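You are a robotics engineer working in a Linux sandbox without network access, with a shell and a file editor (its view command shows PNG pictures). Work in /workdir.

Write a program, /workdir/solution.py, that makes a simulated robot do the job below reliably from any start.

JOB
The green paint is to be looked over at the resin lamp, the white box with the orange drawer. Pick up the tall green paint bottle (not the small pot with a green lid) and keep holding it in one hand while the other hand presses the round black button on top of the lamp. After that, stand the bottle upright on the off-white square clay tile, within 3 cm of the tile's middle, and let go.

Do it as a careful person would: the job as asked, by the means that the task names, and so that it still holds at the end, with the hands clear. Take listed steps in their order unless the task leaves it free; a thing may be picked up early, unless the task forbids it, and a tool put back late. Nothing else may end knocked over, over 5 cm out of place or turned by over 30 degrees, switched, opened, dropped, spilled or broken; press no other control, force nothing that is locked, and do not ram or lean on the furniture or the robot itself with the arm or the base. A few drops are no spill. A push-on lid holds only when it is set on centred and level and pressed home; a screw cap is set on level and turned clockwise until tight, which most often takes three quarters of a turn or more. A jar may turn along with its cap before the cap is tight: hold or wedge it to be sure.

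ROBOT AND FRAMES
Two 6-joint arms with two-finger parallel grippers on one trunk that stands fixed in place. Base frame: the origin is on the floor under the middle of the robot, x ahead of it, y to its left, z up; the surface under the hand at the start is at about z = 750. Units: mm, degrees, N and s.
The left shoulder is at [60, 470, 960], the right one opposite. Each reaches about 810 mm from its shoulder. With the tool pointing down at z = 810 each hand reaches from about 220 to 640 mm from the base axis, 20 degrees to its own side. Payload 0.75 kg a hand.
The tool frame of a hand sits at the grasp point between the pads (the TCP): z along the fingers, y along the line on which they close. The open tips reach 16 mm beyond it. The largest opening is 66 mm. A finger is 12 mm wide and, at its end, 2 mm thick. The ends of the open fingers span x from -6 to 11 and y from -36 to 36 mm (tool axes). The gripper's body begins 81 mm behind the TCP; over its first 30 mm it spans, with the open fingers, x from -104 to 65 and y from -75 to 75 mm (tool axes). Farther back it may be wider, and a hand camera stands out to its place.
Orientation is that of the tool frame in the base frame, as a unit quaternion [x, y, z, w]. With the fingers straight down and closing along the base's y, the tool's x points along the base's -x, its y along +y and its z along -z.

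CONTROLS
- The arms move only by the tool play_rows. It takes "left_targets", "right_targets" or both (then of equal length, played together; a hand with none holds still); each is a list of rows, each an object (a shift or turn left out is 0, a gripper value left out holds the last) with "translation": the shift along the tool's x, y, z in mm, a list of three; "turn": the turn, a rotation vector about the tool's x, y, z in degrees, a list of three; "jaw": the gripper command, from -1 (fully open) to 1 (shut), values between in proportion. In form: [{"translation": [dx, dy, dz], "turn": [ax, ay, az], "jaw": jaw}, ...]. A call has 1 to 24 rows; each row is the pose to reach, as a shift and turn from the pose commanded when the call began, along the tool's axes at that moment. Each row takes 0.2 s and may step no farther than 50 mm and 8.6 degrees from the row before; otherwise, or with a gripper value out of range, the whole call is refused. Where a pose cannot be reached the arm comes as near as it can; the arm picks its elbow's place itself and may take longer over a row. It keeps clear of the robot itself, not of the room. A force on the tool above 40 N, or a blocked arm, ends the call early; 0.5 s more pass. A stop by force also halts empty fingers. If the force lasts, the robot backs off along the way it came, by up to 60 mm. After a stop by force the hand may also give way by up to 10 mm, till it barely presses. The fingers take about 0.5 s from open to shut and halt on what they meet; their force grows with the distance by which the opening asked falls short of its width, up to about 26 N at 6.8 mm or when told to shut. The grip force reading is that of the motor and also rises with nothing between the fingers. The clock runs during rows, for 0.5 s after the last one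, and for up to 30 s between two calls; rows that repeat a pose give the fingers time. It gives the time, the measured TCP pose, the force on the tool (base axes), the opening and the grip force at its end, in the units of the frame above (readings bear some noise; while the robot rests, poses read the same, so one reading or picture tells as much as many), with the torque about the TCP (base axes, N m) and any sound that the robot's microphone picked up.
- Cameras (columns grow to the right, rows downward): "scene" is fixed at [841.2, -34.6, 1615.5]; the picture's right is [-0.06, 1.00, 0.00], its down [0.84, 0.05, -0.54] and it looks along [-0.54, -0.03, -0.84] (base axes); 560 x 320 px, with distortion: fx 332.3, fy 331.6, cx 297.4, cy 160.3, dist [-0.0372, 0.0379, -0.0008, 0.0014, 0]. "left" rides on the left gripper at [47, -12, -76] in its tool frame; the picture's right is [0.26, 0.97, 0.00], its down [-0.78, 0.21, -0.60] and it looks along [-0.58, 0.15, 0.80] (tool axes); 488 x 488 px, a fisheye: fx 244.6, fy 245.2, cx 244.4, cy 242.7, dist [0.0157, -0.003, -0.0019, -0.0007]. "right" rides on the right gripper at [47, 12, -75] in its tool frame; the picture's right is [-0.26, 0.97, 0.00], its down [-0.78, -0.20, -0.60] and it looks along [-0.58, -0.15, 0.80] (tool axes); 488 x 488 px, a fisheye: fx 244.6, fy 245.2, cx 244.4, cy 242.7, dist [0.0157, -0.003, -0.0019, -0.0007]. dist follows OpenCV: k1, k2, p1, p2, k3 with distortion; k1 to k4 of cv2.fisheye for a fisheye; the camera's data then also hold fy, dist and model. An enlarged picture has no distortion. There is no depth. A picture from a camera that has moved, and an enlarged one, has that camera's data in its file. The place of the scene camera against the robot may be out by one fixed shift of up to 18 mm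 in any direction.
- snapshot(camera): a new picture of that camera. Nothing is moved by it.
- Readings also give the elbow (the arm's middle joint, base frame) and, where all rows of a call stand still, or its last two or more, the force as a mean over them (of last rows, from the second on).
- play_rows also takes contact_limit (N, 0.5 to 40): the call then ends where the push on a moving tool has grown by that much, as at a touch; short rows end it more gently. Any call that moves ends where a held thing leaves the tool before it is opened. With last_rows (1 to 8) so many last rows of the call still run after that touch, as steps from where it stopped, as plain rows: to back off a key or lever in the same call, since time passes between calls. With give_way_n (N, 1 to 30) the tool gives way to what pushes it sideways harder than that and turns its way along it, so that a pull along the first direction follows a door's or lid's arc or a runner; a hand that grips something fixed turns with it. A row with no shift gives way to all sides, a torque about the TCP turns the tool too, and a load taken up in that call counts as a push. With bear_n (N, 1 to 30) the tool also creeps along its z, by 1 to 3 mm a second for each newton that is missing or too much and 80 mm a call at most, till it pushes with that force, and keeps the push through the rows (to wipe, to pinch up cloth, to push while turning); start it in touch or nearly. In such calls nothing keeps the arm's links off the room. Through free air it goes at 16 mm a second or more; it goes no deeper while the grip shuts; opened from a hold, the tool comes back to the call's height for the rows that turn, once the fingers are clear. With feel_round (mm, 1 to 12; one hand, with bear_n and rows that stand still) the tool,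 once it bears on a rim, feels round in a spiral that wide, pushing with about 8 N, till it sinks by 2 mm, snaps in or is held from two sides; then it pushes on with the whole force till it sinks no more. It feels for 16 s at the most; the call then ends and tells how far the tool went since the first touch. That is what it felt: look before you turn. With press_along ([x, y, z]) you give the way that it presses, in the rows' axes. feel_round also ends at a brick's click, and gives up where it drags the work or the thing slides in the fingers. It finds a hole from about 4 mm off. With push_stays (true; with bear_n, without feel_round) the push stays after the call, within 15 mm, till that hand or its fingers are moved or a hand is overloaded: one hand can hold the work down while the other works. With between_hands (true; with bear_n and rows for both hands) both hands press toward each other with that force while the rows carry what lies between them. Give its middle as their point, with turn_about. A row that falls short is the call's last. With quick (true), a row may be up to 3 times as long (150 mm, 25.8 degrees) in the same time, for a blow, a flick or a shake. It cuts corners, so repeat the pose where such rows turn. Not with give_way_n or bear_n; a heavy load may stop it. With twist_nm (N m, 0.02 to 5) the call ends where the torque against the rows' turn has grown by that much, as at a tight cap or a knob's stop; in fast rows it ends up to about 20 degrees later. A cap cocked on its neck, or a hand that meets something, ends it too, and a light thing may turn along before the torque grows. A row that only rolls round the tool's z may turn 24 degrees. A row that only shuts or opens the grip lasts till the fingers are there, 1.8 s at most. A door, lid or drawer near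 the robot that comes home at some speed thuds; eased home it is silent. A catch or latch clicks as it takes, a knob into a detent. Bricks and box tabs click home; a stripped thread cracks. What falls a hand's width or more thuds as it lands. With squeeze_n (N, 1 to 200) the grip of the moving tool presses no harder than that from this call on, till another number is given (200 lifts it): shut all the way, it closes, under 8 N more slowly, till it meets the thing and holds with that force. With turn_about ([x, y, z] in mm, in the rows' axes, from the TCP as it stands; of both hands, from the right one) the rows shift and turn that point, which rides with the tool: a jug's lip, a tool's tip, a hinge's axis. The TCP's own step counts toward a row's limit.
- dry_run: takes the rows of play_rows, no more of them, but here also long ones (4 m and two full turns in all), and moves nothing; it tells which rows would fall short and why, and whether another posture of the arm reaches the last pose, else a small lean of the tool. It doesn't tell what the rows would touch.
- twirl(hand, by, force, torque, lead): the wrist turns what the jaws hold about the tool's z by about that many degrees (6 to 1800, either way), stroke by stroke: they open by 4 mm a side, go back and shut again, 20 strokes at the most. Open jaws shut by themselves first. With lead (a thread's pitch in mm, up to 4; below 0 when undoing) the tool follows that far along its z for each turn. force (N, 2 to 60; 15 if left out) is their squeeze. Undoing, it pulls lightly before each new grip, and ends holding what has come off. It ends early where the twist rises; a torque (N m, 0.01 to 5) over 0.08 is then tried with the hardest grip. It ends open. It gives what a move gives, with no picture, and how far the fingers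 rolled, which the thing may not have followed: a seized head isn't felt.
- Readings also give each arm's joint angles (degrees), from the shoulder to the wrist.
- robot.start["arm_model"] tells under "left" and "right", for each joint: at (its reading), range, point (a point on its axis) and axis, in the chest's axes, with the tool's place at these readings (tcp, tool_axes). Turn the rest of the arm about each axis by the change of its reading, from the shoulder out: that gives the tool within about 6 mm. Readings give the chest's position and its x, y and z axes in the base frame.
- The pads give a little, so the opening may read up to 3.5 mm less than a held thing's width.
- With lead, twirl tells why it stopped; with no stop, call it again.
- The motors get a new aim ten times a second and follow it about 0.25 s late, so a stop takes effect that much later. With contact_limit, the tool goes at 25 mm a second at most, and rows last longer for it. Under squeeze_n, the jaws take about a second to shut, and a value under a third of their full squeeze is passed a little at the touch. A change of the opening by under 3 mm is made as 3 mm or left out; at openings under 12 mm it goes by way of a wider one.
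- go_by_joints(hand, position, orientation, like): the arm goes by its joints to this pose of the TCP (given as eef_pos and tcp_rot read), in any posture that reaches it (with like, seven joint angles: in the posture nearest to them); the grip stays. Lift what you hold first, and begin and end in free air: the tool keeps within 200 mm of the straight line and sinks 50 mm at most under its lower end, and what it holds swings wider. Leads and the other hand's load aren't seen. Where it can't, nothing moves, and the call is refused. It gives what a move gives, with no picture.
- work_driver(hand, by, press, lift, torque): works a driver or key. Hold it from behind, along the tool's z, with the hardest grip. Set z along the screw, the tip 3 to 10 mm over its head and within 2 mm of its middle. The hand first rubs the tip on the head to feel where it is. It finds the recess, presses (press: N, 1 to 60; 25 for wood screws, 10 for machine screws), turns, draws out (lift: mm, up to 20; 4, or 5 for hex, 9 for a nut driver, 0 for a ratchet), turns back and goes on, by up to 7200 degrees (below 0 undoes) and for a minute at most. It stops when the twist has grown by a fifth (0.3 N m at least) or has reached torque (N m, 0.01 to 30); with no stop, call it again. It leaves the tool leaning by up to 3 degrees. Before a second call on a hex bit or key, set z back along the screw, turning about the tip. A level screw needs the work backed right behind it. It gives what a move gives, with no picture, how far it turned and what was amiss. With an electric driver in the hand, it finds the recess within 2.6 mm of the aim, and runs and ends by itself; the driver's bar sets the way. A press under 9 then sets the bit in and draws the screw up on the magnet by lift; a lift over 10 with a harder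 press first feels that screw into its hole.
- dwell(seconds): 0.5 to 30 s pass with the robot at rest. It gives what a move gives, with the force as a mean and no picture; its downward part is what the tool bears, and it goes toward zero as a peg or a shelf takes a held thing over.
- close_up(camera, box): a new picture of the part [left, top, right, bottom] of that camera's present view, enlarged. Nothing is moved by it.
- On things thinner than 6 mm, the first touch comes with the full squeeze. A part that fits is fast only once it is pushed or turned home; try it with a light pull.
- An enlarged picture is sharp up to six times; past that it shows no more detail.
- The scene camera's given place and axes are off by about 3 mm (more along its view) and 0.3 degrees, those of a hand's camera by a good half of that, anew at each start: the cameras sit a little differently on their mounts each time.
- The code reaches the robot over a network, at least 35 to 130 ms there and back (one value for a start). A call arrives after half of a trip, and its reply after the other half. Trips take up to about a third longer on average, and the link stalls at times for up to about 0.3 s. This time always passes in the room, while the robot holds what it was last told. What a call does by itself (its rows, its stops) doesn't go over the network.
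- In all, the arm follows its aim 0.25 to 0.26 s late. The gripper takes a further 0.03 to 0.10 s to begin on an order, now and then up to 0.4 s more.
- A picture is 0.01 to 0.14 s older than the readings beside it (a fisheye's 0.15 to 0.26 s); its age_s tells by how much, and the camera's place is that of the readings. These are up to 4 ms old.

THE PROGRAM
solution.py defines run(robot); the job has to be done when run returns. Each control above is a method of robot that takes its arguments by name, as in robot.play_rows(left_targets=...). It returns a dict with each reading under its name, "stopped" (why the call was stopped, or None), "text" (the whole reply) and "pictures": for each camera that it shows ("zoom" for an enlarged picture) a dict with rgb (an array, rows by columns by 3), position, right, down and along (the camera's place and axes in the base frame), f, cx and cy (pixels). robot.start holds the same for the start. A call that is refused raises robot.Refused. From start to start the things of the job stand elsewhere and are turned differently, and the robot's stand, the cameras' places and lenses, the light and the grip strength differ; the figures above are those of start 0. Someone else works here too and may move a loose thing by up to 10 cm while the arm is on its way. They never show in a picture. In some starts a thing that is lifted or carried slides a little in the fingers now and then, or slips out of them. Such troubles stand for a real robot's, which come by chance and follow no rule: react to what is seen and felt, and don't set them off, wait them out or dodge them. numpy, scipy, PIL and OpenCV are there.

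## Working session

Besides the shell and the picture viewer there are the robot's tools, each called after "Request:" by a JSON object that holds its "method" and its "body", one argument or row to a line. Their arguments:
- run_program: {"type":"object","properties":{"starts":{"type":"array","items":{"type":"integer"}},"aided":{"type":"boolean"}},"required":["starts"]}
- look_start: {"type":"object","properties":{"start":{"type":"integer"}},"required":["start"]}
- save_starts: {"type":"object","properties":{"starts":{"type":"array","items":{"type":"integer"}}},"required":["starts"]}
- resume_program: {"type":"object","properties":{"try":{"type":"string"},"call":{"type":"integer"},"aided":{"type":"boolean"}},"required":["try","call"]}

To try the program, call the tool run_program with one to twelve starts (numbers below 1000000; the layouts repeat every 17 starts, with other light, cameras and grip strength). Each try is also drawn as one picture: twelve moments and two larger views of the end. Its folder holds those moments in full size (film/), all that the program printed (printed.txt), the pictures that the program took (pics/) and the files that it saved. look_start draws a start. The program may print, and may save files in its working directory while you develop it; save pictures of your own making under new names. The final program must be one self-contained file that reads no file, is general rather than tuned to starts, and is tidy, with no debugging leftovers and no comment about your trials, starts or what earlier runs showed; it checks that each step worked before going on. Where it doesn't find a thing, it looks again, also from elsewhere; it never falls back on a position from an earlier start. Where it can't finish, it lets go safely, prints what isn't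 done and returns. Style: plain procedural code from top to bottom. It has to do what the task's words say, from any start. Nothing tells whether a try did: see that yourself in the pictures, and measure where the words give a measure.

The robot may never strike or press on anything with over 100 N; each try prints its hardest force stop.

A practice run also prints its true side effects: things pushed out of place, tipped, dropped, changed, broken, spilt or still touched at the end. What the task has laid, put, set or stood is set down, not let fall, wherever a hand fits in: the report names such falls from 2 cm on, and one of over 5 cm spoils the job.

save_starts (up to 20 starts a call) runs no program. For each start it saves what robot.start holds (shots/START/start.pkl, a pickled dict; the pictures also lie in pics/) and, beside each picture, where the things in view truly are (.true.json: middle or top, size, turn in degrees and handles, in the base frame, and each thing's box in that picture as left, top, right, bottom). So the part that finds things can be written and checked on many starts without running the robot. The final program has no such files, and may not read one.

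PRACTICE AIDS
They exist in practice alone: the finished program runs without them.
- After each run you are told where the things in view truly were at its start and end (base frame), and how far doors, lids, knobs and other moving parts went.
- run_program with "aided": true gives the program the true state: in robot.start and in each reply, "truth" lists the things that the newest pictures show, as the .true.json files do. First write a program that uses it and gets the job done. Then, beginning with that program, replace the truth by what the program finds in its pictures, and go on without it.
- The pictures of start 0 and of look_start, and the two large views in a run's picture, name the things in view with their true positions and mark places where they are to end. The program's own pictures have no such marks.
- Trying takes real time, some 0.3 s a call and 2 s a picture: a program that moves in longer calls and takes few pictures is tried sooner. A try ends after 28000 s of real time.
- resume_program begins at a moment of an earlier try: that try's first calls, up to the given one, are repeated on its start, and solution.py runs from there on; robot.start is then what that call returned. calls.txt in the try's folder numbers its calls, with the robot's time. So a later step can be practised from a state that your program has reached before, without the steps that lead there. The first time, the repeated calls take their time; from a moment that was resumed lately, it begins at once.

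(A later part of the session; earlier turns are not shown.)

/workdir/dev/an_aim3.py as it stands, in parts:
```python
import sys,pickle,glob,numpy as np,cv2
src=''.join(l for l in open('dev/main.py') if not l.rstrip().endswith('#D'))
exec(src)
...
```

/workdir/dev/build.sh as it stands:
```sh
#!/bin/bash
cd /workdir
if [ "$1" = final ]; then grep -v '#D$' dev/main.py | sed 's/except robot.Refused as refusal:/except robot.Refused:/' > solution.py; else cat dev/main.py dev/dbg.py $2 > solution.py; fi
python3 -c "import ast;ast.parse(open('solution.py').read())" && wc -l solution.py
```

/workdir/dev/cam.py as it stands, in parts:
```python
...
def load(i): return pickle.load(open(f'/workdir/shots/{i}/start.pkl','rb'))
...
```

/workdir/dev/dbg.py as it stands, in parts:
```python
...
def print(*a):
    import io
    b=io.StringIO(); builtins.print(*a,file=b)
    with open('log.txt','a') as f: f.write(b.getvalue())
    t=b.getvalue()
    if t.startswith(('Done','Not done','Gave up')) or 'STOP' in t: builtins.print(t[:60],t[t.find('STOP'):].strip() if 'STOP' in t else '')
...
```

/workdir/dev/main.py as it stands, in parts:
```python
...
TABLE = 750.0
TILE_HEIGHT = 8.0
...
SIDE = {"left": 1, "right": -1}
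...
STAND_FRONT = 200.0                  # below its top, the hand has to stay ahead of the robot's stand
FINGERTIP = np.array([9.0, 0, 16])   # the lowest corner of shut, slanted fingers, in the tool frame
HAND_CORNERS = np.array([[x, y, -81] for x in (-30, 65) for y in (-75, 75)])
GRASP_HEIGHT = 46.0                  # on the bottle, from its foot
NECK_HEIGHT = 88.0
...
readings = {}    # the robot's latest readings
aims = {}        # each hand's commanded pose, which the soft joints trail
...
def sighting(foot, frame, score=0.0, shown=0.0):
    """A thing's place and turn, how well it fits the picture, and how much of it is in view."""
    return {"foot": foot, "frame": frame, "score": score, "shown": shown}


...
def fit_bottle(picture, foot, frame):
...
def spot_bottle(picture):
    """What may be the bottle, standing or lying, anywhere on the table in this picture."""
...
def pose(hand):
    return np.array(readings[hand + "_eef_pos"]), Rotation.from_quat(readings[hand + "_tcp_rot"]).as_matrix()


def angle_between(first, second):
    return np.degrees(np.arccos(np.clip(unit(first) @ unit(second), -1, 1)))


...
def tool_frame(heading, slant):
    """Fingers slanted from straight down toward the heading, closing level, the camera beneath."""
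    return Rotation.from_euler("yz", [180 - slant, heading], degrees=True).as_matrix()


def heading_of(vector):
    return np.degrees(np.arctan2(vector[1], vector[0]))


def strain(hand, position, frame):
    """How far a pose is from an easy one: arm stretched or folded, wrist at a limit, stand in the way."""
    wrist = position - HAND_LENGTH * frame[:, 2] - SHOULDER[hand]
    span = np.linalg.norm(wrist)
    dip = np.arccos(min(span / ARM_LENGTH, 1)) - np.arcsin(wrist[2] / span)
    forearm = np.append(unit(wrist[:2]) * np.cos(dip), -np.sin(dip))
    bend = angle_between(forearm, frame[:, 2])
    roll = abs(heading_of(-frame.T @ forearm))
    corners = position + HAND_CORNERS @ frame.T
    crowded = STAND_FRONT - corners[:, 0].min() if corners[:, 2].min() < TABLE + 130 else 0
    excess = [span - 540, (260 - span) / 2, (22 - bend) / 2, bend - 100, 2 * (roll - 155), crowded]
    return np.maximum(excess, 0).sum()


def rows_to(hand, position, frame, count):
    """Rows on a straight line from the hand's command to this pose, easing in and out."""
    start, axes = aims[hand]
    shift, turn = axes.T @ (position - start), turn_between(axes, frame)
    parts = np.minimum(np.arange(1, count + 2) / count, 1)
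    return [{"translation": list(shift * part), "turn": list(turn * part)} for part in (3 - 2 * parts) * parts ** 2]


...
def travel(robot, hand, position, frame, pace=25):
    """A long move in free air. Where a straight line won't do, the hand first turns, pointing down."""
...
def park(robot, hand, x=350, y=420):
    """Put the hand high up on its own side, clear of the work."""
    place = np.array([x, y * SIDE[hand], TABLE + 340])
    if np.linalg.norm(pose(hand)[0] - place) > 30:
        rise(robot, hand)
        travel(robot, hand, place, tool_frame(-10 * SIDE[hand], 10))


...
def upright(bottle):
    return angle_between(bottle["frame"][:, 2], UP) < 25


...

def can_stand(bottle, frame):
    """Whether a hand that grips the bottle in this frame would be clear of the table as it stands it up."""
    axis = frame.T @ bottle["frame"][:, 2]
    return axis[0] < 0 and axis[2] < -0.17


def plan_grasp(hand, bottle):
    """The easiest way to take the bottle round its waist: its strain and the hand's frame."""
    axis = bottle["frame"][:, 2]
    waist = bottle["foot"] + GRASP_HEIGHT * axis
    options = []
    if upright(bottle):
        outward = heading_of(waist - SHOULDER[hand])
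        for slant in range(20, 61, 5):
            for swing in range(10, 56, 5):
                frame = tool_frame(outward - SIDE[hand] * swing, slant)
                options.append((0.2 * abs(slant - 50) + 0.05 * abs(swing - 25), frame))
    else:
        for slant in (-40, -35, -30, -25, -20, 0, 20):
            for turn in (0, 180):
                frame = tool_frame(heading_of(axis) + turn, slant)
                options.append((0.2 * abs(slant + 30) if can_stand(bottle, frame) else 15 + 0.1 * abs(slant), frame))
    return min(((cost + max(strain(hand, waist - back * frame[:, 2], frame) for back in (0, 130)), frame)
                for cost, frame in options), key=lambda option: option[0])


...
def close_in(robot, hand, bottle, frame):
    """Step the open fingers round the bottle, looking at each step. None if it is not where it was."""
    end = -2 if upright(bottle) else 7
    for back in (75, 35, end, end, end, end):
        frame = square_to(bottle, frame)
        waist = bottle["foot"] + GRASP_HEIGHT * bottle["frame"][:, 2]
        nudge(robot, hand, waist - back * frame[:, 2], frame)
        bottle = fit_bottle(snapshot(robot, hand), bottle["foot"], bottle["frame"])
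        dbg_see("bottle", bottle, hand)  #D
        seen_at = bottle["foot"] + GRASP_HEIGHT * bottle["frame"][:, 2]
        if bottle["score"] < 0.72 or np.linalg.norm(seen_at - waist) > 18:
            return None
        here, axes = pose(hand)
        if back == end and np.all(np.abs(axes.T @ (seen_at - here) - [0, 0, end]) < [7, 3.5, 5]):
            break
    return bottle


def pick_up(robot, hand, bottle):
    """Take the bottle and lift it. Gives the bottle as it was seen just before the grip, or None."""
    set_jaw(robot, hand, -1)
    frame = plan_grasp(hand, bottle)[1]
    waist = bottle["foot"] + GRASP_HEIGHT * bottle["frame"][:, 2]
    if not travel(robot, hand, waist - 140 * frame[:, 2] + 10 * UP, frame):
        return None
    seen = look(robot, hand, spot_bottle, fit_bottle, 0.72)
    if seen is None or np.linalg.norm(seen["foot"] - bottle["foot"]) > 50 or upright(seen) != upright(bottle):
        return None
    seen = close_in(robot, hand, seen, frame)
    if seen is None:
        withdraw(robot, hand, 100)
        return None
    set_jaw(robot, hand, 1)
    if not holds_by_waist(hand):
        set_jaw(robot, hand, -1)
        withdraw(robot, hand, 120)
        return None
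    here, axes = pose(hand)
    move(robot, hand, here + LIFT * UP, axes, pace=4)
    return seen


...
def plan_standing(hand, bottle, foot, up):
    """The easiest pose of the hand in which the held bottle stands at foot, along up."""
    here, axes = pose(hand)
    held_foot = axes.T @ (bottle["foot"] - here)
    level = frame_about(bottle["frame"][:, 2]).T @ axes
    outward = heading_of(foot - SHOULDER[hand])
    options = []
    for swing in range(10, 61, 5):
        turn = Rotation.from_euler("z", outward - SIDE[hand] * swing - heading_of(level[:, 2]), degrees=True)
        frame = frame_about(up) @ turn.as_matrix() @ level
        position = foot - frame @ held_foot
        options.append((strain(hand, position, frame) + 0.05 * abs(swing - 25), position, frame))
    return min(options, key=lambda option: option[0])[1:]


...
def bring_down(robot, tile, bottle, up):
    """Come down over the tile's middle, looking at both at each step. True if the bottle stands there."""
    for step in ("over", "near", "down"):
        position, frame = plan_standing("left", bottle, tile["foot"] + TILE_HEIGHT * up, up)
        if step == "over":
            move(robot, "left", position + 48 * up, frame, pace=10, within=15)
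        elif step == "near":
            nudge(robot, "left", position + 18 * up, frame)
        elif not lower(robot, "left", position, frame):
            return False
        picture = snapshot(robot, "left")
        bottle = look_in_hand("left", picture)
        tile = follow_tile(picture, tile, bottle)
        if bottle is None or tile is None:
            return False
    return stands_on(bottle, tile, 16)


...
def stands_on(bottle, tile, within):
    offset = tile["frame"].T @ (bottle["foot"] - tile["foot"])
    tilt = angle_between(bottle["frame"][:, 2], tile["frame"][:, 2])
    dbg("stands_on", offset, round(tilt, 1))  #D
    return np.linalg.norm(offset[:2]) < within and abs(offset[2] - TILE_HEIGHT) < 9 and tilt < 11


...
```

View /tmp/s.png

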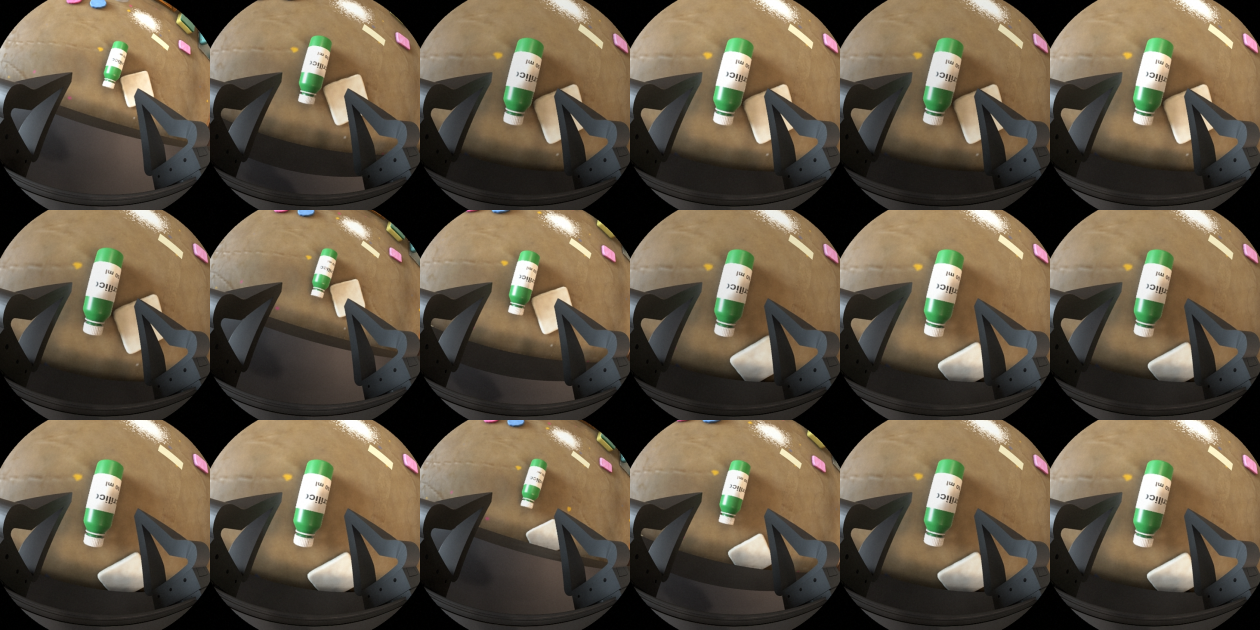

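```bash
cd /workdir && cat > dev/x_dry.py <<'EOF'

def run(robot):
    readings.update(robot.start)
    aims.update({hand: pose(hand) for hand in SIDE})
    park(robot, "right")
    h = "left"
    def ok(p, f):
        t = robot.dry_run(left_targets=rows_to(h, np.array(p, float), f, 3))["text"]
        return "fall short" not in t, t
    out = []
    for heading, slant, y in ((-90, 50, -48), (-120, 50, -48), (-140, 50, -48), (-160, 50, -48), (-180, 50, 0), (-140, 30, -48), (-140, 65, -48), (-90, 0, 0), (-180, 0, 0), (0, 0, 0), (-180, -30, 0)):
        f = tool_frame(heading, slant)
        travel(robot, h, np.array([300., 50, 920]), f)
        row = []
        for z in (775, 804, 822, 850, 870):
            lo, hi = 100., 340.
            why = ''
            if not ok([300, y, z], f)[0] and not ok([260, y, z], f)[0]:
                row.append('none'); continue
            hi = 260. if ok([260, y, z], f)[0] else 340.
            for _ in range(6):
                mid = (lo + hi) / 2
                good, t = ok([mid, y, z], f)
                if good: hi = mid
                else: lo = mid; why = 'body' if 'body' in t else 'other'
            row.append('%d:%d%s' % (z, hi, why[:1]))
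        builtins.print(heading, slant, *row)
EOF
dev/build.sh dbg dev/x_dry.py
```

```text
950 solution.py
```

Request:
{"method": "resume_program", "body": {
  "try": "034_start107",
  "call": 1
}}

```text
start 107: the program ran to its end; ended at 88 s after 470 calls; force stops 0; side effects: none; picture: runs/035_start107/film.png
truly, at the start (base frame, mm): acrylic paint bottle middle [366.0, 28.0, 799.0], turned 67.0 degrees; resin lamp button middle [635.0, -80.0, 843.0], slid to -0.0 (shut 0.0, open 2.0); dry clay tile middle [266.0, -49.0, 754.0], turned -144.0 degrees; lid middle [366.0, 28.0, 846.0], turned 67.0 degrees; clay disc middle [460.0, 190.0, 754.0], turned -90.0 degrees; clay disc middle [461.0, 120.0, 754.0], turned -90.0 degrees; rinsing cup middle [525.0, 72.0, 788.0], turned -90.0 degrees; yellow clay ball middle [566.0, 150.0, 763.0]; green paint pot lid middle [649.0, 169.0, 779.0], turned -90.0 degrees; red paint pot lid middle [638.0, 292.0, 779.0], turned -90.0 degrees; green paint pot middle [649.0, 169.0, 765.0], turned -90.0 degrees; red paint pot middle [638.0, 292.0, 765.0], turned -90.0 degrees; resin pot lid middle [672.0, 109.0, 779.0], turned -90.0 degrees; blue paint pot lid middle [678.0, 238.0, 779.0], turned -90.0 degrees; resin pot middle [672.0, 109.0, 765.0], turned -90.0 degrees; blue paint pot middle [678.0, 238.0, 765.0], turned -90.0 degrees
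truly, at the end (base frame, mm): acrylic paint bottle middle [366.0, 28.0, 799.0], turned 67.0 degrees; resin lamp button middle [635.0, -80.0, 843.0], slid to -0.0 (shut 0.0, open 2.0); dry clay tile middle [266.0, -49.0, 754.0], turned -144.0 degrees; lid middle [366.0, 28.0, 846.0], turned 67.0 degrees; clay disc middle [461.0, 120.0, 754.0], turned -90.0 degrees; rinsing cup middle [525.0, 72.0, 788.0], turned -90.0 degrees; clay disc middle [460.0, 190.0, 754.0], turned -90.0 degrees; clay roller crank middle [566.0, -393.0, 874.0], turned to 0.0 degrees (shut 0.0, open 360.0); yellow clay ball middle [566.0, 150.0, 763.0]; pink polymer clay slab middle [460.0, -170.0, 754.0], turned -84.0 degrees; back roller middle [594.0, -345.0, 855.0], turned to 0.0 degrees (shut 0.0, open 360.0); resin lamp drawer middle [633.0, -30.0, 774.0], slid to 0.0 (shut 0.0, open 100.0); green paint pot lid middle [649.0, 169.0, 779.0], turned -90.0 degrees; sponge middle [585.0, -165.0, 766.0]; green paint pot middle [649.0, 169.0, 765.0], turned -90.0 degrees; resin pot lid middle [672.0, 109.0, 779.0], turned -90.0 degrees
truly, parts that move: resin lamp button slides from 0 (shut) to 2 (open) mm: -0 at the start, -0 to -0 on the way, -0 at the end; clay roller crank turns from 0 (shut) to 360 (open) degrees: 0 at the start, 0 to 0 on the way, 0 at the end; back roller turns from 0 (shut) to 360 (open) degrees: 0 at the start, 0 to 0 on the way, 0 at the end; resin lamp drawer slides from 0 (shut) to 100 (open) mm: 0 at the start, 0 to 0 on the way, 0 at the end
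-90 50 775:250b 804:235b 822:227b 850:102 870:102
-120 50 775:217b 804:215b 822:212b 850:102 870:102
-140 50 775:207b 804:207b 822:207b 850:102 870:102
-160 50 775:200b 804:200b 822:200b 850:102 870:102
-180 50 775:187b 804:187b 822:187b 850:102 870:102
-140 30 775:212b 804:207b 822:205b 850:102 870:102
-140 65 775:210b 804:210b 822:210b 850:110b 870:102
-90 0 775:235b 804:225b 822:217b 850:102 870:102
-180 0 775:200b 804:190b 822:182b 850:102 870:102
0 0 775:205b 804:195b 822:190b 850:187b 870:102
-180 -30 none 804:257b 822:202b 850:170b 870:102
```

```bash
cd /workdir && export OMP_NUM_THREADS=1 && cp dev/main.py dev/main_034.py && python3 - <<'EOF'
p='dev/main.py'; s=open(p).read()
def rep(a,b):
    global s
    assert s.count(a)==1,(s.count(a),a)
    s=s.replace(a,b)
rep('''HAND_CORNERS = np.array([[x, y, -81] for x in (-30, 65) for y in (-75, 75)])
''','''HAND_CORNERS = np.array([[-30, -75, -81], [-30, 75, -81], [65, -75, -81], [65, 75, -81],
                         [-104, 0, -111], [0, -36, 16], [0, 36, 16]])
''')
rep('''    crowded = STAND_FRONT - corners[:, 0].min() if corners[:, 2].min() < TABLE + 130 else 0
''','''    crowded = STAND_FRONT - corners[corners[:, 2] < TABLE + 140, 0].min(initial=STAND_FRONT)
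''')
rep('for swing in range(10, 56, 5):','for swing in range(10, 86, 5):')
rep('for swing in range(10, 61, 5):','for swing in range(10, 86, 5):')
open(p,'w').write(s)
EOF
cat > /tmp/m3.py <<'EOF'
import sys, json, glob; sys.path.insert(0,'/workdir/dev')
import numpy as np, main as N, main_034 as O
def hs(f): return (round(N.heading_of(f[:,2])), round(N.angle_between(f[:,2],-N.UP)))
def stand(M,f,t):
    here=np.array([300,0,900.]); M.readings.update(left_eef_pos=here,left_tcp_rot=N.Rotation.from_matrix(f).as_quat())
    b=M.sighting(here-46*N.UP,np.eye(3)); p,fr=M.plan_standing('left',b,np.array([t[0],t[1],758.]),N.UP)
    return hs(fr)[0], round(M.strain('left',p,fr))
for st in range(17):
    J=json.load(open(glob.glob(f'/workdir/shots/{st}/pics/*scene.true.json')[0]))
    J=J if isinstance(J,list) else J.get('things',J)
    g=lambda n:[t for t in J if t['name']==n][0]['middle']
    b,t=g('acrylic paint bottle'),g('dry clay tile')
    out=[]
    for M in (O,N):
        c,f=M.plan_grasp('left',M.sighting(np.array([b[0],b[1],750.]),np.eye(3)))
        out.append((round(c),hs(f),stand(M,f,t)))
    print(st,b[:2],t[:2],*out,'' if out[0]==out[1] else '*')
f=N.tool_frame(-90,50)
for t in ((205,-48),(210,-100),(210,-150),(205,50),(205,150),(220,-72)):
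    print(t,stand(N,f,t), [ (round(c),hs(g)) for c,g in (N.plan_grasp(h,N.sighting(np.array([*t,750.]),np.eye(3))) for h in N.SIDE)])
EOF
python3 /tmp/m3.py
```

```text
Traceback (most recent call last):
  File "/tmp/m3.py", line 12, in <module>
    b,t=g('acrylic paint bottle'),g('dry clay tile')
        ~^^^^^^^^^^^^^^^^^^^^^^^^
  File "/tmp/m3.py", line 11, in <lambda>
    g=lambda n:[t for t in J if t['name']==n][0]['middle']
               ~~~~~~~~~~~~~~~~~~~~~~~~~~~~~~~~~^^^^^^^^^^
KeyError: 'middle'
```

```bash
cd /workdir && export OMP_NUM_THREADS=1 && head -c 420 shots/3/pics/000_scene.true.json; echo; sed -i "s/\[0\]\['middle'\]/[0].get('middle_mm') or [v for k,v in [t for t in J if t['name']==n][0].items() if isinstance(v,list) and len(v)==3][0]/" /tmp/m3.py; python3 /tmp/m3.py
```

```text
{"time_s": 0.0, "things": [{"name": "acrylic paint bottle", "centre": [376.0, -130.0, 799.0], "size": [34.0, 34.0, 98.0], "yaw": 0.0, "tilt": 0, "foot_top_z": [750.0, 848.0], "box": [288, 177, 304, 207]}, {"name": "resin lamp button", "centre": [685.0, -130.0, 843.0], "handles": [[685.0, -130.0, 844.0]], "moves": "slides", "axis": [0.0, 0.0, -1.0], "now": -0.0, "shut_open": [0.0, 2.0], "box": [167, 264, 180, 276]}, {
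0 [287.0, -163.0] [395.0, 61.0] (0, (-95, 50), (-76, 0)) (0, (-95, 50), (-76, 0)) 
1 [287.0, -180.0] [405.0, 31.0] (1, (-91, 55), (-77, 0)) (1, (-91, 55), (-77, 0)) 
2 [267.0, -155.0] [236.0, -72.0] (0, (-102, 50), (-127, 0)) (0, (-102, 50), (-127, 0)) 
3 [376.0, -130.0] [394.0, 61.0] (0, (-82, 50), (-76, 0)) (0, (-82, 50), (-76, 0)) 
4 [355.0, -69.0] [408.0, 52.0] (0, (-86, 50), (-75, 0)) (0, (-86, 50), (-75, 0)) 
5 [366.0, 28.0] [266.0, -49.0] (0, (-80, 50), (-103, 0)) (0, (-80, 50), (-103, 0)) 
6 [361.0, -162.0] [279.0, -69.0] (5, (-80, 60), (-93, 0)) (5, (-80, 60), (-93, 0)) 
7 [417.0, 25.0] [309.0, 113.0] (0, (-76, 50), (-80, 0)) (0, (-76, 50), (-80, 0)) 
8 [311.0, -121.0] [411.0, 10.0] (0, (-92, 50), (-78, 0)) (0, (-92, 50), (-78, 0)) 
9 [306.0, -25.0] [252.0, 74.0] (0, (-89, 50), (-114, 0)) (0, (-89, 50), (-114, 0)) 
10 [328.0, -152.0] [350.0, -9.0] (0, (-87, 50), (-84, 0)) (0, (-87, 50), (-84, 0)) 
11 [316.0, -67.0] [369.0, 47.0] (0, (-90, 50), (-79, 0)) (0, (-90, 50), (-79, 0)) 
12 [314.0, -155.0] [310.0, -26.0] (0, (-88, 50), (-88, 0)) (0, (-88, 50), (-88, 0)) 
13 [351.0, -139.0] [241.0, 25.0] (0, (-84, 50), (-123, 0)) (0, (-84, 50), (-123, 0)) 
14 [354.0, -176.0] [344.0, 32.0] (12, (-76, 60), (-82, 0)) (12, (-76, 60), (-82, 0)) 
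15 [340.0, -193.0] [239.0, -75.0] (22, (-77, 60), (-122, 0)) (22, (-77, 60), (-122, 0)) 
16 [347.0, -117.0] [420.0, 81.0] (0, (-89, 50), (-72, 0)) (0, (-89, 50), (-72, 0)) 
(205, -48) (-154, 22) [(24, (-154, 50)), (24, (156, 50))]
(210, -100) (-135, 24) [(26, (-135, 50)), (20, (153, 50))]
(210, -150) (-121, 33) [(30, (-121, 55)), (22, (150, 50))]
(205, 50) (-156, 21) [(24, (-156, 50)), (24, (154, 50))]
(205, 150) (-151, 23) [(26, (-151, 50)), (35, (122, 55))]
(220, -72) (-144, 11) [(13, (-144, 50)), (10, (153, 50))]
```

```bash
cd /workdir && export OMP_NUM_THREADS=1 && cat dev/lp.py | head -20; ls runs/034_start105/pics | grep "png" | sed -n 12,20p | tr '\n' ' '; cat > /tmp/m4.py <<'EOF'
import sys, json, glob; sys.path.insert(0,'/workdir/dev')
import numpy as np, main as N
from PIL import Image
N.dbg_see=lambda *a:None
def lp(p):
    d=json.load(open(p[:-4]+'.json')); d={k:(np.array(v) if isinstance(v,list) else v) for k,v in d.items()}; d['rgb']=np.array(Image.open(p).convert('RGB')); return d
np.set_printoptions(precision=1,suppress=True)
for run in sorted(glob.glob('/workdir/runs/03[134]_start*')):
    fs=sorted(glob.glob(run+'/pics/*.png'))
    sc=[i for i,f in enumerate(fs) if f.endswith('scene.png') and i>12 and i+1<len(fs) and 'zoom' in fs[i+1]]
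    if not sc: continue
    i=sc[0]; P,Z=lp(fs[i]),lp(fs[i+1])
    out=[]
    for b in N.spot_bottle(P)[:3]:
        z=N.fit_bottle(Z,b['foot'],b['frame'])
        out.append('%s h%d %.2f>%.2f'%('U' if N.upright(b) else 'L',N.heading_of(b['frame'][:,2]),b['score'],z['score']))
    print(run[14:],' | '.join(out))
EOF
python3 /tmp/m4.py
```

```text
import json,cv2,numpy as np
def lp(f):
    p=json.load(open(f.replace('.png','.json')))
    for k in ('position','right','down','along','dist'):
        if k in p: p[k]=np.array(p[k],float)
    p['rgb']=cv2.imread(f)[...,::-1].copy(); return p
def toolpose(p,hand):
    s=1 if hand=='right' else -1
    C=np.array([[-0.26*s,.97,0],[-.78,-.2*s,-.6],[-.58,-.15*s,.8]])
    u,_,v=np.linalg.svd(np.array([p['right'],p['down'],p['along']]).T@C); R=u@v
    return p['position']-R@[47,12*s,-75.5],R
017_left.png 020_left.png 030_left.png 033_scene.png 034_zoom.png 038_scene.png 044_right.png 050_scene.png 051_zoom.png 031_start1 L h47 0.78>0.86 | L h-133 0.76>0.82 | U h80 0.61>0.00
031_start11 L h137 0.80>0.82 | L h-43 0.75>0.79 | L h111 0.57>0.00
031_start12 U h-91 0.80>0.89 | L h-135 0.57>0.00
031_start15 L h115 0.84>0.85 | L h-65 0.77>0.84 | U h30 0.46>0.00
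031_start2 L h91 0.84>0.85 | L h-112 0.77>0.00 | L h-89 0.74>0.77
031_start3 L h87 0.86>0.92 | L h-93 0.83>0.85 | U h12 0.50>0.47
031_start4 L h138 0.76>0.84 | L h-42 0.65>0.70 | U h6 0.53>0.53
031_start5 L h131 0.77>0.81 | L h-47 0.64>0.68 | U h-14 0.55>0.55
031_start6 L h67 0.88>0.93 | L h-112 0.78>0.77 | U h38 0.47>0.45
031_start7 L h48 0.83>0.89 | L h-131 0.80>0.83 | U h-22 0.46>0.47
031_start8 L h63 0.82>0.91 | L h-116 0.77>0.78 | U h8 0.50>0.48
031_start9 L h-177 0.87>0.91 | L h1 0.78>0.83 | U h77 0.54>0.53
033_start1 L h46 0.80>0.87 | L h-134 0.77>0.83 | U h79 0.61>0.00
033_start11 L h135 0.82>0.86 | L h-45 0.76>0.82 | L h111 0.57>0.00
033_start2 L h91 0.82>0.85 | L h-112 0.77>0.00 | L h-88 0.72>0.77
033_start3 L h87 0.86>0.92 | L h-93 0.82>0.84 | U h18 0.50>0.47
033_start5 L h132 0.79>0.81 | L h-47 0.65>0.69 | U h-22 0.56>0.54
033_start6 U h-107 0.86>0.91 | L h0 0.46>0.00
033_start7 L h49 0.80>0.88 | L h-130 0.79>0.83
033_start8 L h65 0.86>0.92 | L h-114 0.80>0.80 | U h2 0.50>0.48
033_start9 L h93 0.77>0.87 | L h-72 0.69>0.75 | U h13 0.50>0.00
034_start101 L h-113 0.82>0.88 | L h-157 0.80>0.00 | L h66 0.68>0.74
034_start102 L h43 0.83>0.92 | L h-136 0.67>0.70
034_start103 L h111 0.86>0.91 | L h-69 0.73>0.76
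034_start104 L h134 0.82>0.84 | L h-46 0.65>0.68 | U h-10 0.49>0.48
034_start105 L h138 0.78>0.83 | L h-27 0.74>0.81 | U h-120 0.54>0.00
034_start106 L h-157 0.83>0.87 | L h23 0.79>0.83 | U h100 0.59>0.00
034_start107 L h-179 0.89>0.93 | L h0 0.70>0.73 | U h18 0.51>0.49
034_start108 L h61 0.80>0.87 | L h-129 0.69>0.78 | U h-54 0.63>0.00
034_start109 U h-80 0.66>0.87 | L h-67 0.46>0.00 | U h151 0.45>0.00
034_start110 L h48 0.76>0.83 | L h-114 0.64>0.72 | U h65 0.62>0.00
034_start111 L h134 0.85>0.89 | L h-46 0.80>0.82 | L h-157 0.72>0.00
034_start2 L h-112 0.77>0.00 | L h92 0.76>0.00 | L h-70 0.67>0.00
```

```bash
cd /workdir && python3 - <<'EOF'
p='dev/main.py'; s=open(p).read()
def rep(a,b,n=1):
    global s
    assert s.count(a)==n,(s.count(a),a)
    s=s.replace(a,b)
rep('''def can_stand(bottle, frame):''','''def waist_of(bottle):
    return bottle["foot"] + GRASP_HEIGHT * bottle["frame"][:, 2]


def can_stand(bottle, frame):''')
rep('''    axis = bottle["frame"][:, 2]
    waist = bottle["foot"] + GRASP_HEIGHT * axis
''','''    waist = waist_of(bottle)
''')
rep('tool_frame(heading_of(axis) + turn, slant)','tool_frame(heading_of(bottle["frame"][:, 2]) + turn, slant)')
rep('''        waist = bottle["foot"] + GRASP_HEIGHT * bottle["frame"][:, 2]
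''','''        waist = waist_of(bottle)
''')
rep('''        seen_at = bottle["foot"] + GRASP_HEIGHT * bottle["frame"][:, 2]
        if bottle["score"] < 0.72 or np.linalg.norm(seen_at - waist) > 18:
''','''        if bottle["score"] < 0.72 or np.linalg.norm(waist_of(bottle) - waist) > 18:
''')
rep('(seen_at - here)','(waist_of(bottle) - here)')
rep('''    waist = bottle["foot"] + GRASP_HEIGHT * bottle["frame"][:, 2]
    if not travel(robot, hand, waist - 140''','''    waist = waist_of(bottle)
    if not travel(robot, hand, waist - 140''')
rep('np.linalg.norm(seen["foot"] - bottle["foot"]) > 50 or','np.linalg.norm(waist_of(seen) - waist) > 50 or')
rep('''        position, frame = plan_standing("left", bottle, tile["foot"] + TILE_HEIGHT * up, up)
        if step''','''        off_stand = np.array([np.clip(STAND_FRONT + 15 - tile["foot"][0], 0, 14), 0, 0])
        position, frame = plan_standing("left", bottle, tile["foot"] + TILE_HEIGHT * up + off_stand, up)
        if step''')
rep('return stands_on(bottle, tile, 16)','return stands_on(bottle, tile, 16 + off_stand[0] / 2)')
open(p,'w').write(s)
EOF
dev/build.sh dbg; sed -n 70,76p runs/034_start107/calls.txt;  sed -n 26,31p runs/034_start105/calls.txt
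```

```text
927 solution.py
70 69.2 s snapshot
71 70.5 s play_rows
72 71.7 s play_rows
73 74.3 s play_rows
74 74.4 s snapshot
75 75.3 s close_up
76 75.4 s snapshot
26 31.9 s snapshot
27 33.4 s play_rows
28 35.6 s play_rows
29 35.7 s snapshot
30 36.3 s close_up
31 36.4 s dry_run
```

Request:
{"method": "resume_program", "body": {
  "try": "034_start107",
  "call": 73
}}

```text
start 107: the program ran to its end; ended at 289 s after 197 calls; force stops 0; side effects: none; picture: runs/036_start107/film.png
truly, at the start (base frame, mm): acrylic paint bottle middle [366.0, 28.0, 799.0], turned 67.0 degrees; resin lamp button middle [635.0, -80.0, 843.0], slid to -0.0 (shut 0.0, open 2.0); dry clay tile middle [266.0, -49.0, 754.0], turned -144.0 degrees; lid middle [366.0, 28.0, 846.0], turned 67.0 degrees; clay disc middle [460.0, 190.0, 754.0], turned -90.0 degrees; clay disc middle [461.0, 120.0, 754.0], turned -90.0 degrees; rinsing cup middle [525.0, 72.0, 788.0], turned -90.0 degrees; yellow clay ball middle [566.0, 150.0, 763.0]; green paint pot lid middle [649.0, 169.0, 779.0], turned -90.0 degrees; red paint pot lid middle [638.0, 292.0, 779.0], turned -90.0 degrees; green paint pot middle [649.0, 169.0, 765.0], turned -90.0 degrees; red paint pot middle [638.0, 292.0, 765.0], turned -90.0 degrees; resin pot lid middle [672.0, 109.0, 779.0], turned -90.0 degrees; blue paint pot lid middle [678.0, 238.0, 779.0], turned -90.0 degrees; resin pot middle [672.0, 109.0, 765.0], turned -90.0 degrees; blue paint pot middle [678.0, 238.0, 765.0], turned -90.0 degrees
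truly, at the end (base frame, mm): acrylic paint bottle middle [335.0, -9.0, 799.0], turned 177.0 degrees; resin lamp button middle [635.0, -80.0, 843.0], slid to -0.0 (shut 0.0, open 2.0); dry clay tile middle [191.0, -48.0, 754.0], turned -136.0 degrees; lid middle [335.0, -9.0, 846.0], turned 177.0 degrees; clay disc middle [461.0, 120.0, 754.0], turned -90.0 degrees; clay disc middle [460.0, 190.0, 754.0], turned -90.0 degrees; rinsing cup middle [525.0, 72.0, 788.0], turned -90.0 degrees; clay roller crank middle [566.0, -393.0, 874.0], turned to 0.0 degrees (shut 0.0, open 360.0); yellow clay ball middle [566.0, 150.0, 763.0]; back roller middle [594.0, -345.0, 855.0], turned to 0.0 degrees (shut 0.0, open 360.0); green paint pot lid middle [649.0, 169.0, 779.0], turned -90.0 degrees; pink polymer clay slab middle [460.0, -170.0, 754.0], turned -84.0 degrees; green paint pot middle [649.0, 169.0, 765.0], turned -90.0 degrees; resin lamp drawer middle [633.0, -30.0, 774.0], slid to 0.0 (shut 0.0, open 100.0); resin pot lid middle [672.0, 109.0, 779.0], turned -90.0 degrees; resin pot middle [672.0, 109.0, 765.0], turned -90.0 degrees
truly, parts that move: resin lamp button slides from 0 (shut) to 2 (open) mm: -0 at the start, -0 to 1.5 on the way, -0 at the end; clay roller crank turns from 0 (shut) to 360 (open) degrees: 0 at the start, 0 to 0 on the way, 0 at the end; back roller turns from 0 (shut) to 360 (open) degrees: 0 at the start, 0 to 0 on the way, 0 at the end; resin lamp drawer slides from 0 (shut) to 100 (open) mm: 0 at the start, 0 to 0 on the way, 0 at the end; pink booklet cover turns from 0 (shut) to 178 (open) degrees: -0 at the start, -0 to -0 on the way, -0 at the end
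Gave up: the tile was not found
 
Not done: standing the bottle on the tile
```

Request:
{"method": "resume_program", "body": {
  "try": "034_start105",
  "call": 28
}}

```text
start 105: the program ran to its end; ended at 185 s after 112 calls; force stops 0; side effects: none; picture: runs/037_start105/film.png
truly, at the start (base frame, mm): acrylic paint bottle middle [376.0, -130.0, 799.0], turned 0.0 degrees; resin lamp button middle [685.0, -130.0, 843.0], slid to -0.0 (shut 0.0, open 2.0); dry clay tile middle [394.0, 61.0, 754.0], turned -36.0 degrees; lid middle [376.0, -130.0, 846.0], turned 0.0 degrees; clay disc middle [511.0, 71.0, 754.0], turned -90.0 degrees; pink polymer clay slab middle [510.0, -220.0, 754.0], turned -84.0 degrees; clay disc middle [510.0, 141.0, 754.0], turned -90.0 degrees; rinsing cup middle [575.0, 22.0, 788.0], turned -90.0 degrees; yellow clay ball middle [616.0, 100.0, 763.0]; clay roller crank middle [616.0, -443.0, 874.0], turned to 0.0 degrees (shut 0.0, open 360.0); sponge middle [635.0, -215.0, 766.0]; back roller middle [644.0, -395.0, 855.0], turned to 0.0 degrees (shut 0.0, open 360.0); green paint pot lid middle [699.0, 119.0, 779.0], turned -90.0 degrees; resin lamp drawer middle [683.0, -80.0, 774.0], slid to 0.0 (shut 0.0, open 100.0); green paint pot middle [699.0, 119.0, 765.0], turned -90.0 degrees; resin pot lid middle [722.0, 59.0, 779.0], turned -90.0 degrees
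truly, at the end (base frame, mm): acrylic paint bottle middle [400.0, 58.0, 807.0], turned 0.0 degrees; resin lamp button middle [685.0, -130.0, 843.0], slid to -0.0 (shut 0.0, open 2.0); dry clay tile middle [394.0, 61.0, 754.0], turned -36.0 degrees; lid middle [400.0, 57.0, 854.0], turned 0.0 degrees; clay disc middle [510.0, 141.0, 754.0], turned -90.0 degrees; clay disc middle [511.0, 71.0, 754.0], turned -90.0 degrees; rinsing cup middle [575.0, 22.0, 788.0], turned -90.0 degrees; yellow clay ball middle [616.0, 100.0, 763.0]; clay roller crank middle [616.0, -443.0, 874.0], turned to 0.0 degrees (shut 0.0, open 360.0); red paint pot lid middle [688.0, 242.0, 779.0], turned -90.0 degrees; ribbed modelling tool middle [562.0, 424.0, 754.0], turned -160.0 degrees; back roller middle [644.0, -395.0, 855.0], turned to 0.0 degrees (shut 0.0, open 360.0); red paint pot middle [688.0, 242.0, 765.0], turned -90.0 degrees; green paint pot lid middle [699.0, 119.0, 779.0], turned -90.0 degrees; green paint pot middle [699.0, 119.0, 765.0], turned -90.0 degrees; blue paint pot lid middle [728.0, 188.0, 779.0], turned -90.0 degrees
truly, parts that move: resin lamp button slides from 0 (shut) to 2 (open) mm: -0 at the start, -0 to 1.5 on the way, -0 at the end; clay roller crank turns from 0 (shut) to 360 (open) degrees: 0 at the start, 0 to 0 on the way, 0 at the end; back roller turns from 0 (shut) to 360 (open) degrees: 0 at the start, 0 to 0 on the way, 0 at the end; resin lamp drawer slides from 0 (shut) to 100 (open) mm: 0 at the start, 0 to 0 on the way, 0 at the end; pink booklet cover turns from 0 (shut) to 178 (open) degrees: -0 at the start, -0 to -0 on the way, -0 at the end
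Done.
```

```bash
cd /workdir && export OMP_NUM_THREADS=1 && grep -n "spot_tile" -A1 runs/036_start107/log.txt | grep "guess\|close" | cut -c1-100 | head -12; ls runs/036_start107/pics/*.png | xargs -n1 basename | head -24 | tr '\n' ' '; python3 - <<'EOF'
import glob,cv2,numpy as np
fs=sorted(glob.glob('/workdir/runs/036_start107/pics/*.png'))
z=[f for f in fs if 'zoom' in f][1:3]+[f for f in fs if 'right' in f][1:4]+[f for f in fs if 'left' in f][1:2]
print(z)
ims=[cv2.resize(cv2.imread(f),(400,400)) for f in z]
cv2.imwrite('/tmp/s.png',np.vstack([np.hstack(ims[:3]),np.hstack(ims[3:6])]))
EOF
```

```text
3:    guess spot_tile [186.5 -42.6 750. ] axis [-9.1  0.4] 0.81 1.0 
4-      close-up [188.5 -41.4 750. ] axis [-12.1   0.5] 0.79 1.0 
5:    guess spot_tile [462.8 -17.9 750.1] axis [-14.7   1. ] 0.73 1.0 
6-      close-up [464.7 -15.4 750.2] axis [-20.8   1.5] 0.68 1.0 
7:    guess spot_tile [ 556.3 -360.9  750.3] axis [ 9.7 12.2] 0.71 1.0 
8-      close-up [ 555.7 -363.1  750.6] axis [12.9 18.4] 0.74 1.0 
9:    guess spot_tile [186.5 -42.4 750. ] axis [-9.1  0.3] 0.8 1.0 
10-      close-up [188.6 -41.3 750. ] axis [-12.2   0.3] 0.79 1.0 
11:    guess spot_tile [462.9 -17.5 750.1] axis [-15.    1.1] 0.73 1.0 
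12-      close-up [464.6 -15.5 750.2] axis [-20.7   1.5] 0.68 1.0 
13:    guess spot_tile [ 556.3 -360.4  750.2] axis [10.  11.8] 0.71 1.0 
14-      close-up [ 555.6 -362.9  750.5] axis [12.8 18.6] 0.74 1.0 
087_scene.png 088_zoom.png 089_scene.png 090_zoom.png 091_zoom.png 092_zoom.png 093_scene.png 094_zoom.png 095_zoom.png 096_zoom.png 102_scene.png 103_zoom.png 104_zoom.png 105_zoom.png 108_scene.png 109_zoom.png 110_zoom.png 113_scene.png 114_zoom.png 115_zoom.png 118_right.png 119_zoom.png 121_zoom.png 127_left.png ['/workdir/runs/036_start107/pics/090_zoom.png', '/workdir/runs/036_start107/pics/091_zoom.png', '/workdir/runs/036_start107/pics/136_right.png', '/workdir/runs/036_start107/pics/145_right.png', '/workdir/runs/036_start107/pics/220_right.png', '/workdir/runs/036_start107/pics/157_left.png']xargs: basename: terminated by signal 13
```

View /tmp/s.png

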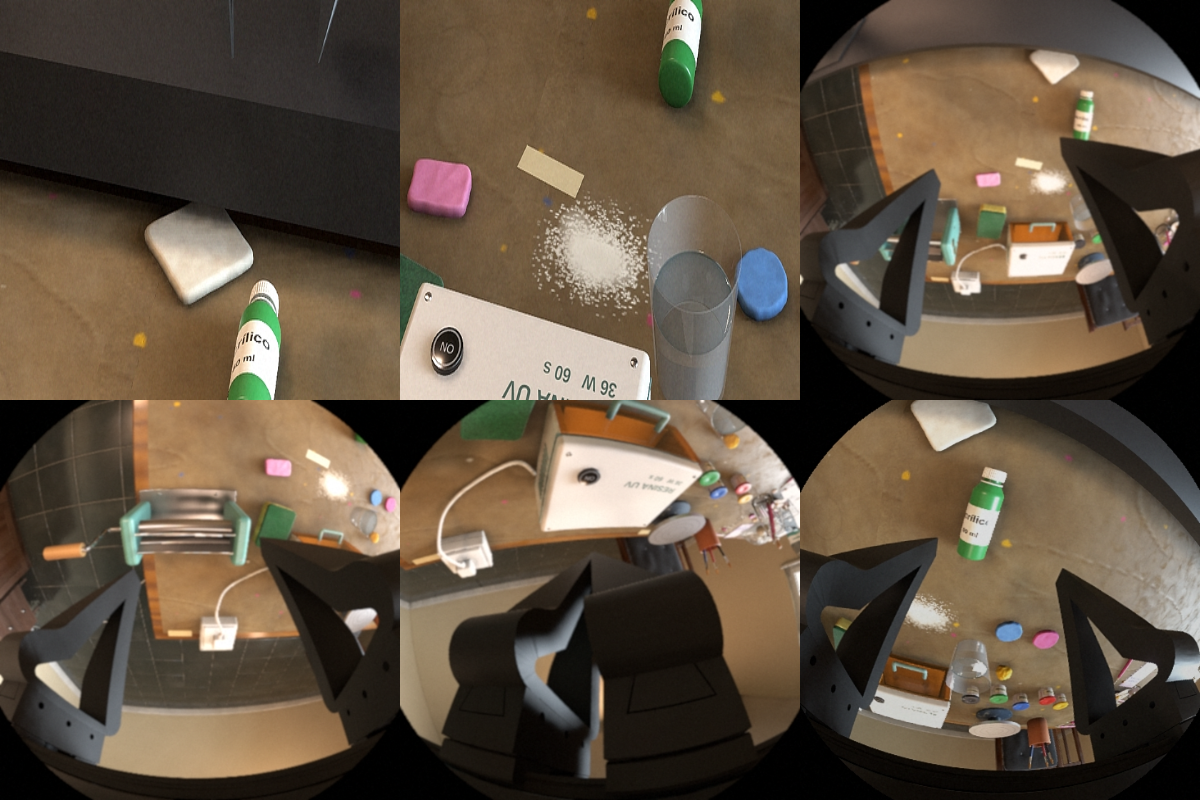

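```bash
cd /workdir && export OMP_NUM_THREADS=1 && cat > /tmp/m5.py <<'EOF'
import sys, json, glob; sys.path.insert(0,'/workdir/dev')
import numpy as np, main as N
from lp import lp
from multiprocessing import Pool
N.dbg_see=lambda *a:None
def one(run):
    fs=sorted(glob.glob(run+'/pics/*.png'))
    try:
        sc=[f for f in fs if f.endswith('scene.png')]
        b0=N.spot_bottle(lp(sc[0]))[0]
        hand=[f for f in fs if f.endswith(('left.png','right.png')) and not f.split('/')[-1].startswith('000')][:4]
        d=[]
        for f in hand:
            b=N.spot_bottle(lp(f))
            d.append(round(np.linalg.norm((b[0]['foot']-b0['foot'])[:2])) if b else -1)
        n=len(open(run+'/calls.txt').readlines())
        return run[14:],d,n
    except Exception as e: return run[14:],[999],str(e)
runs=sorted(r for r in glob.glob('/workdir/runs/0*_start*') if 13<=int(r[14:17])<=25 or int(r[14:17]) in (31,34))
with Pool(4) as p: R=p.map(one,runs)
print(len(R))
for r in R:
    if max(r[1],default=0)>32 or min(r[1],default=0)<0: print(r)
EOF
timeout 550 python3 /tmp/m5.py
```

```text
126
('013_start101', [17, 18, 17, -1], 64)
('013_start102', [9, 7, 8, -1], 64)
('013_start103', [10, 9, 10, -1], 65)
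('013_start104', [4, 6, -1, -1], 69)
('013_start105', [14, 15, -1, -1], 67)
('013_start106', [19, 17, 17, -1], 64)
('013_start107', [17, 12, 12, -1], 70)
('013_start108', [20, -1, -1, -1], 64)
('013_start109', [7, 7, 6, -1], 67)
('013_start11', [27, 28, 57, -1], 65)
('013_start110', [15, 13, 14, -1], 74)
('013_start111', [15, 16, 29, -1], 66)
('014_start108', [999], 'list index out of range')
('015_start108', [19, -1, -1, -1], 64)
('015_start112', [25, 27, 28, -1], 63)
('015_start113', [12, 13, 50, -1], 65)
('015_start114', [22, 21, -1, -1], 65)
('015_start115', [25, 22, 21, -1], 63)
('015_start116', [22, -1, -1, -1], 66)
('015_start117', [26, -1, -1, -1], 72)
('015_start118', [9, 8, 8, -1], 65)
('015_start119', [9, 8, 7, -1], 64)
('015_start120', [9, -1, -1, -1], 66)
('015_start121', [13, 14, -1, -1], 71)
('015_start122', [17, 15, -1, -1], 66)
('016_start125', [4, 7, -1, -1], 74)
('016_start128', [22, 20, 19, 33], 70)
('017_start1', [9, 10, 10, -1], 66)
('017_start108', [21, 19, -1, -1], 65)
('017_start12', [18, 20, 20, -1], 69)
('017_start120', [8, 9, -1, -1], 78)
('017_start121', [13, 15, 15, -1], 67)
('017_start7', [18, 16, 16, -1], 65)
('018_start1', [365, 365, 365, 366], 62)
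('019_start1', [451, -1, -1, -1], 28)
('019_start108', [386, 235, 233, -1], 26)
('019_start112', [450, -1, -1, -1], 26)
('019_start114', [508, -1, -1, -1], 28)
('019_start115', [346, -1, -1, -1], 26)
('019_start12', [312, 333, 335, -1], 27)
('019_start122', [273, 601, 607, -1], 29)
('019_start126', [365, 374, 374, -1], 26)
('019_start128', [440, -1, -1, -1], 29)
('019_start15', [451, -1, -1, -1], 28)
('019_start34', [380, -1, -1, -1], 27)
('019_start7', [288, -1, -1, -1], 28)
('020_start1', [449, -1, 462, -1], 28)
('020_start108', [215, 229, 227, 242], 26)
('020_start112', [452, -1, -1, -1], 27)
('020_start114', [319, -1, -1, -1], 28)
('020_start115', [337, -1, -1, -1], 24)
('020_start12', [318, 327, 331, -1], 28)
('020_start122', [269, -1, -1, -1], 29)
('020_start126', [363, -1, 373, -1], 26)
('020_start128', [384, -1, -1, -1], 28)
('020_start15', [447, 563, 557, -1], 28)
('020_start34', [377, -1, -1, -1], 29)
('020_start7', [-1, -1, -1, -1], 28)
('021_start200', [8, 10, -1, -1], 66)
('021_start201', [3, -1, -1, -1], 65)
('021_start202', [36, -1, -1, -1], 66)
('021_start203', [11, 9, 10, -1], 65)
('021_start204', [4, 4, 3, -1], 64)
('021_start205', [10, 10, -1, -1], 87)
('021_start207', [17, 22, -1, -1], 68)
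('021_start208', [15, 13, 13, -1], 65)
('021_start209', [11, 7, 5, -1], 70)
('021_start210', [17, 16, -1, -1], 66)
('021_start211', [11, 13, 11, -1], 67)
('022_start202', [36, -1, -1, -1], 24)
('023_start202', [37, -1, -1, -1], 59)
('024_start212', [27, 26, 26, -1], 65)
('024_start213', [16, 16, 37, -1], 68)
('024_start214', [14, 11, -1, -1], 98)
('024_start215', [10, 11, 42, -1], 64)
('024_start216', [23, 22, -1, -1], 64)
('024_start217', [16, 18, -1, -1], 66)
('024_start218', [3, -1, -1, -1], 63)
('024_start219', [26, -1, -1, -1], 73)
('024_start220', [4, 3, 3, -1], 65)
('024_start221', [10, 9, 8, -1], 63)
('024_start222', [19, -1, -1, -1], 66)
('024_start223', [7, 5, 5, -1], 72)
('025_start3001', [19, 19, 41, -1], 67)
('025_start3002', [15, 13, 14, -1], 67)
('025_start3003', [28, 30, 30, -1], 67)
('025_start3004', [19, 19, -1, -1], 113)
('025_start3005', [11, 14, 15, -1], 66)
('025_start3006', [11, -1, -1, -1], 63)
('025_start3007', [22, -1, -1, -1], 73)
('025_start3008', [10, 11, 10, -1], 65)
('025_start3009', [20, 19, -1, -1], 65)
('025_start3010', [23, -1, -1, -1], 64)
('025_start3011', [27, -1, -1, -1], 72)
('025_start3012', [6, 7, 5, -1], 65)
('031_start1', [9, 9, -1, -1], 158)
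('031_start11', [27, 27, 58, -1], 136)
('031_start12', [20, 23, -1, -1], 110)
('031_start15', [37, -1, -1, -1], 177)
('031_start2', [17, -1, -1, -1], 103)
('031_start3', [23, 19, 19, -1], 96)
('031_start4', [16, 15, 15, -1], 95)
('031_start5', [22, 17, 16, -1], 90)
('031_start6', [9, -1, -1, -1], 97)
('031_start7', [18, 16, 16, -1], 92)
('031_start8', [16, 15, 15, -1], 126)
('031_start9', [12, 13, 40, -1], 117)
('034_start101', [17, 18, 18, -1], 129)
('034_start102', [9, 7, 7, -1], 125)
('034_start103', [10, 10, 10, -1], 234)
('034_start104', [5, 6, -1, -1], 159)
('034_start105', [14, 15, -1, -1], 162)
('034_start106', [19, 17, 17, -1], 171)
('034_start107', [16, 12, 10, -1], 272)
('034_start108', [19, -1, -1, -1], 134)
('034_start109', [8, 7, 5, -1], 89)
('034_start110', [15, 13, 14, -1], 95)
('034_start111', [15, 16, 31, -1], 140)
('034_start2', [17, -1, -1, -1], 133)
```

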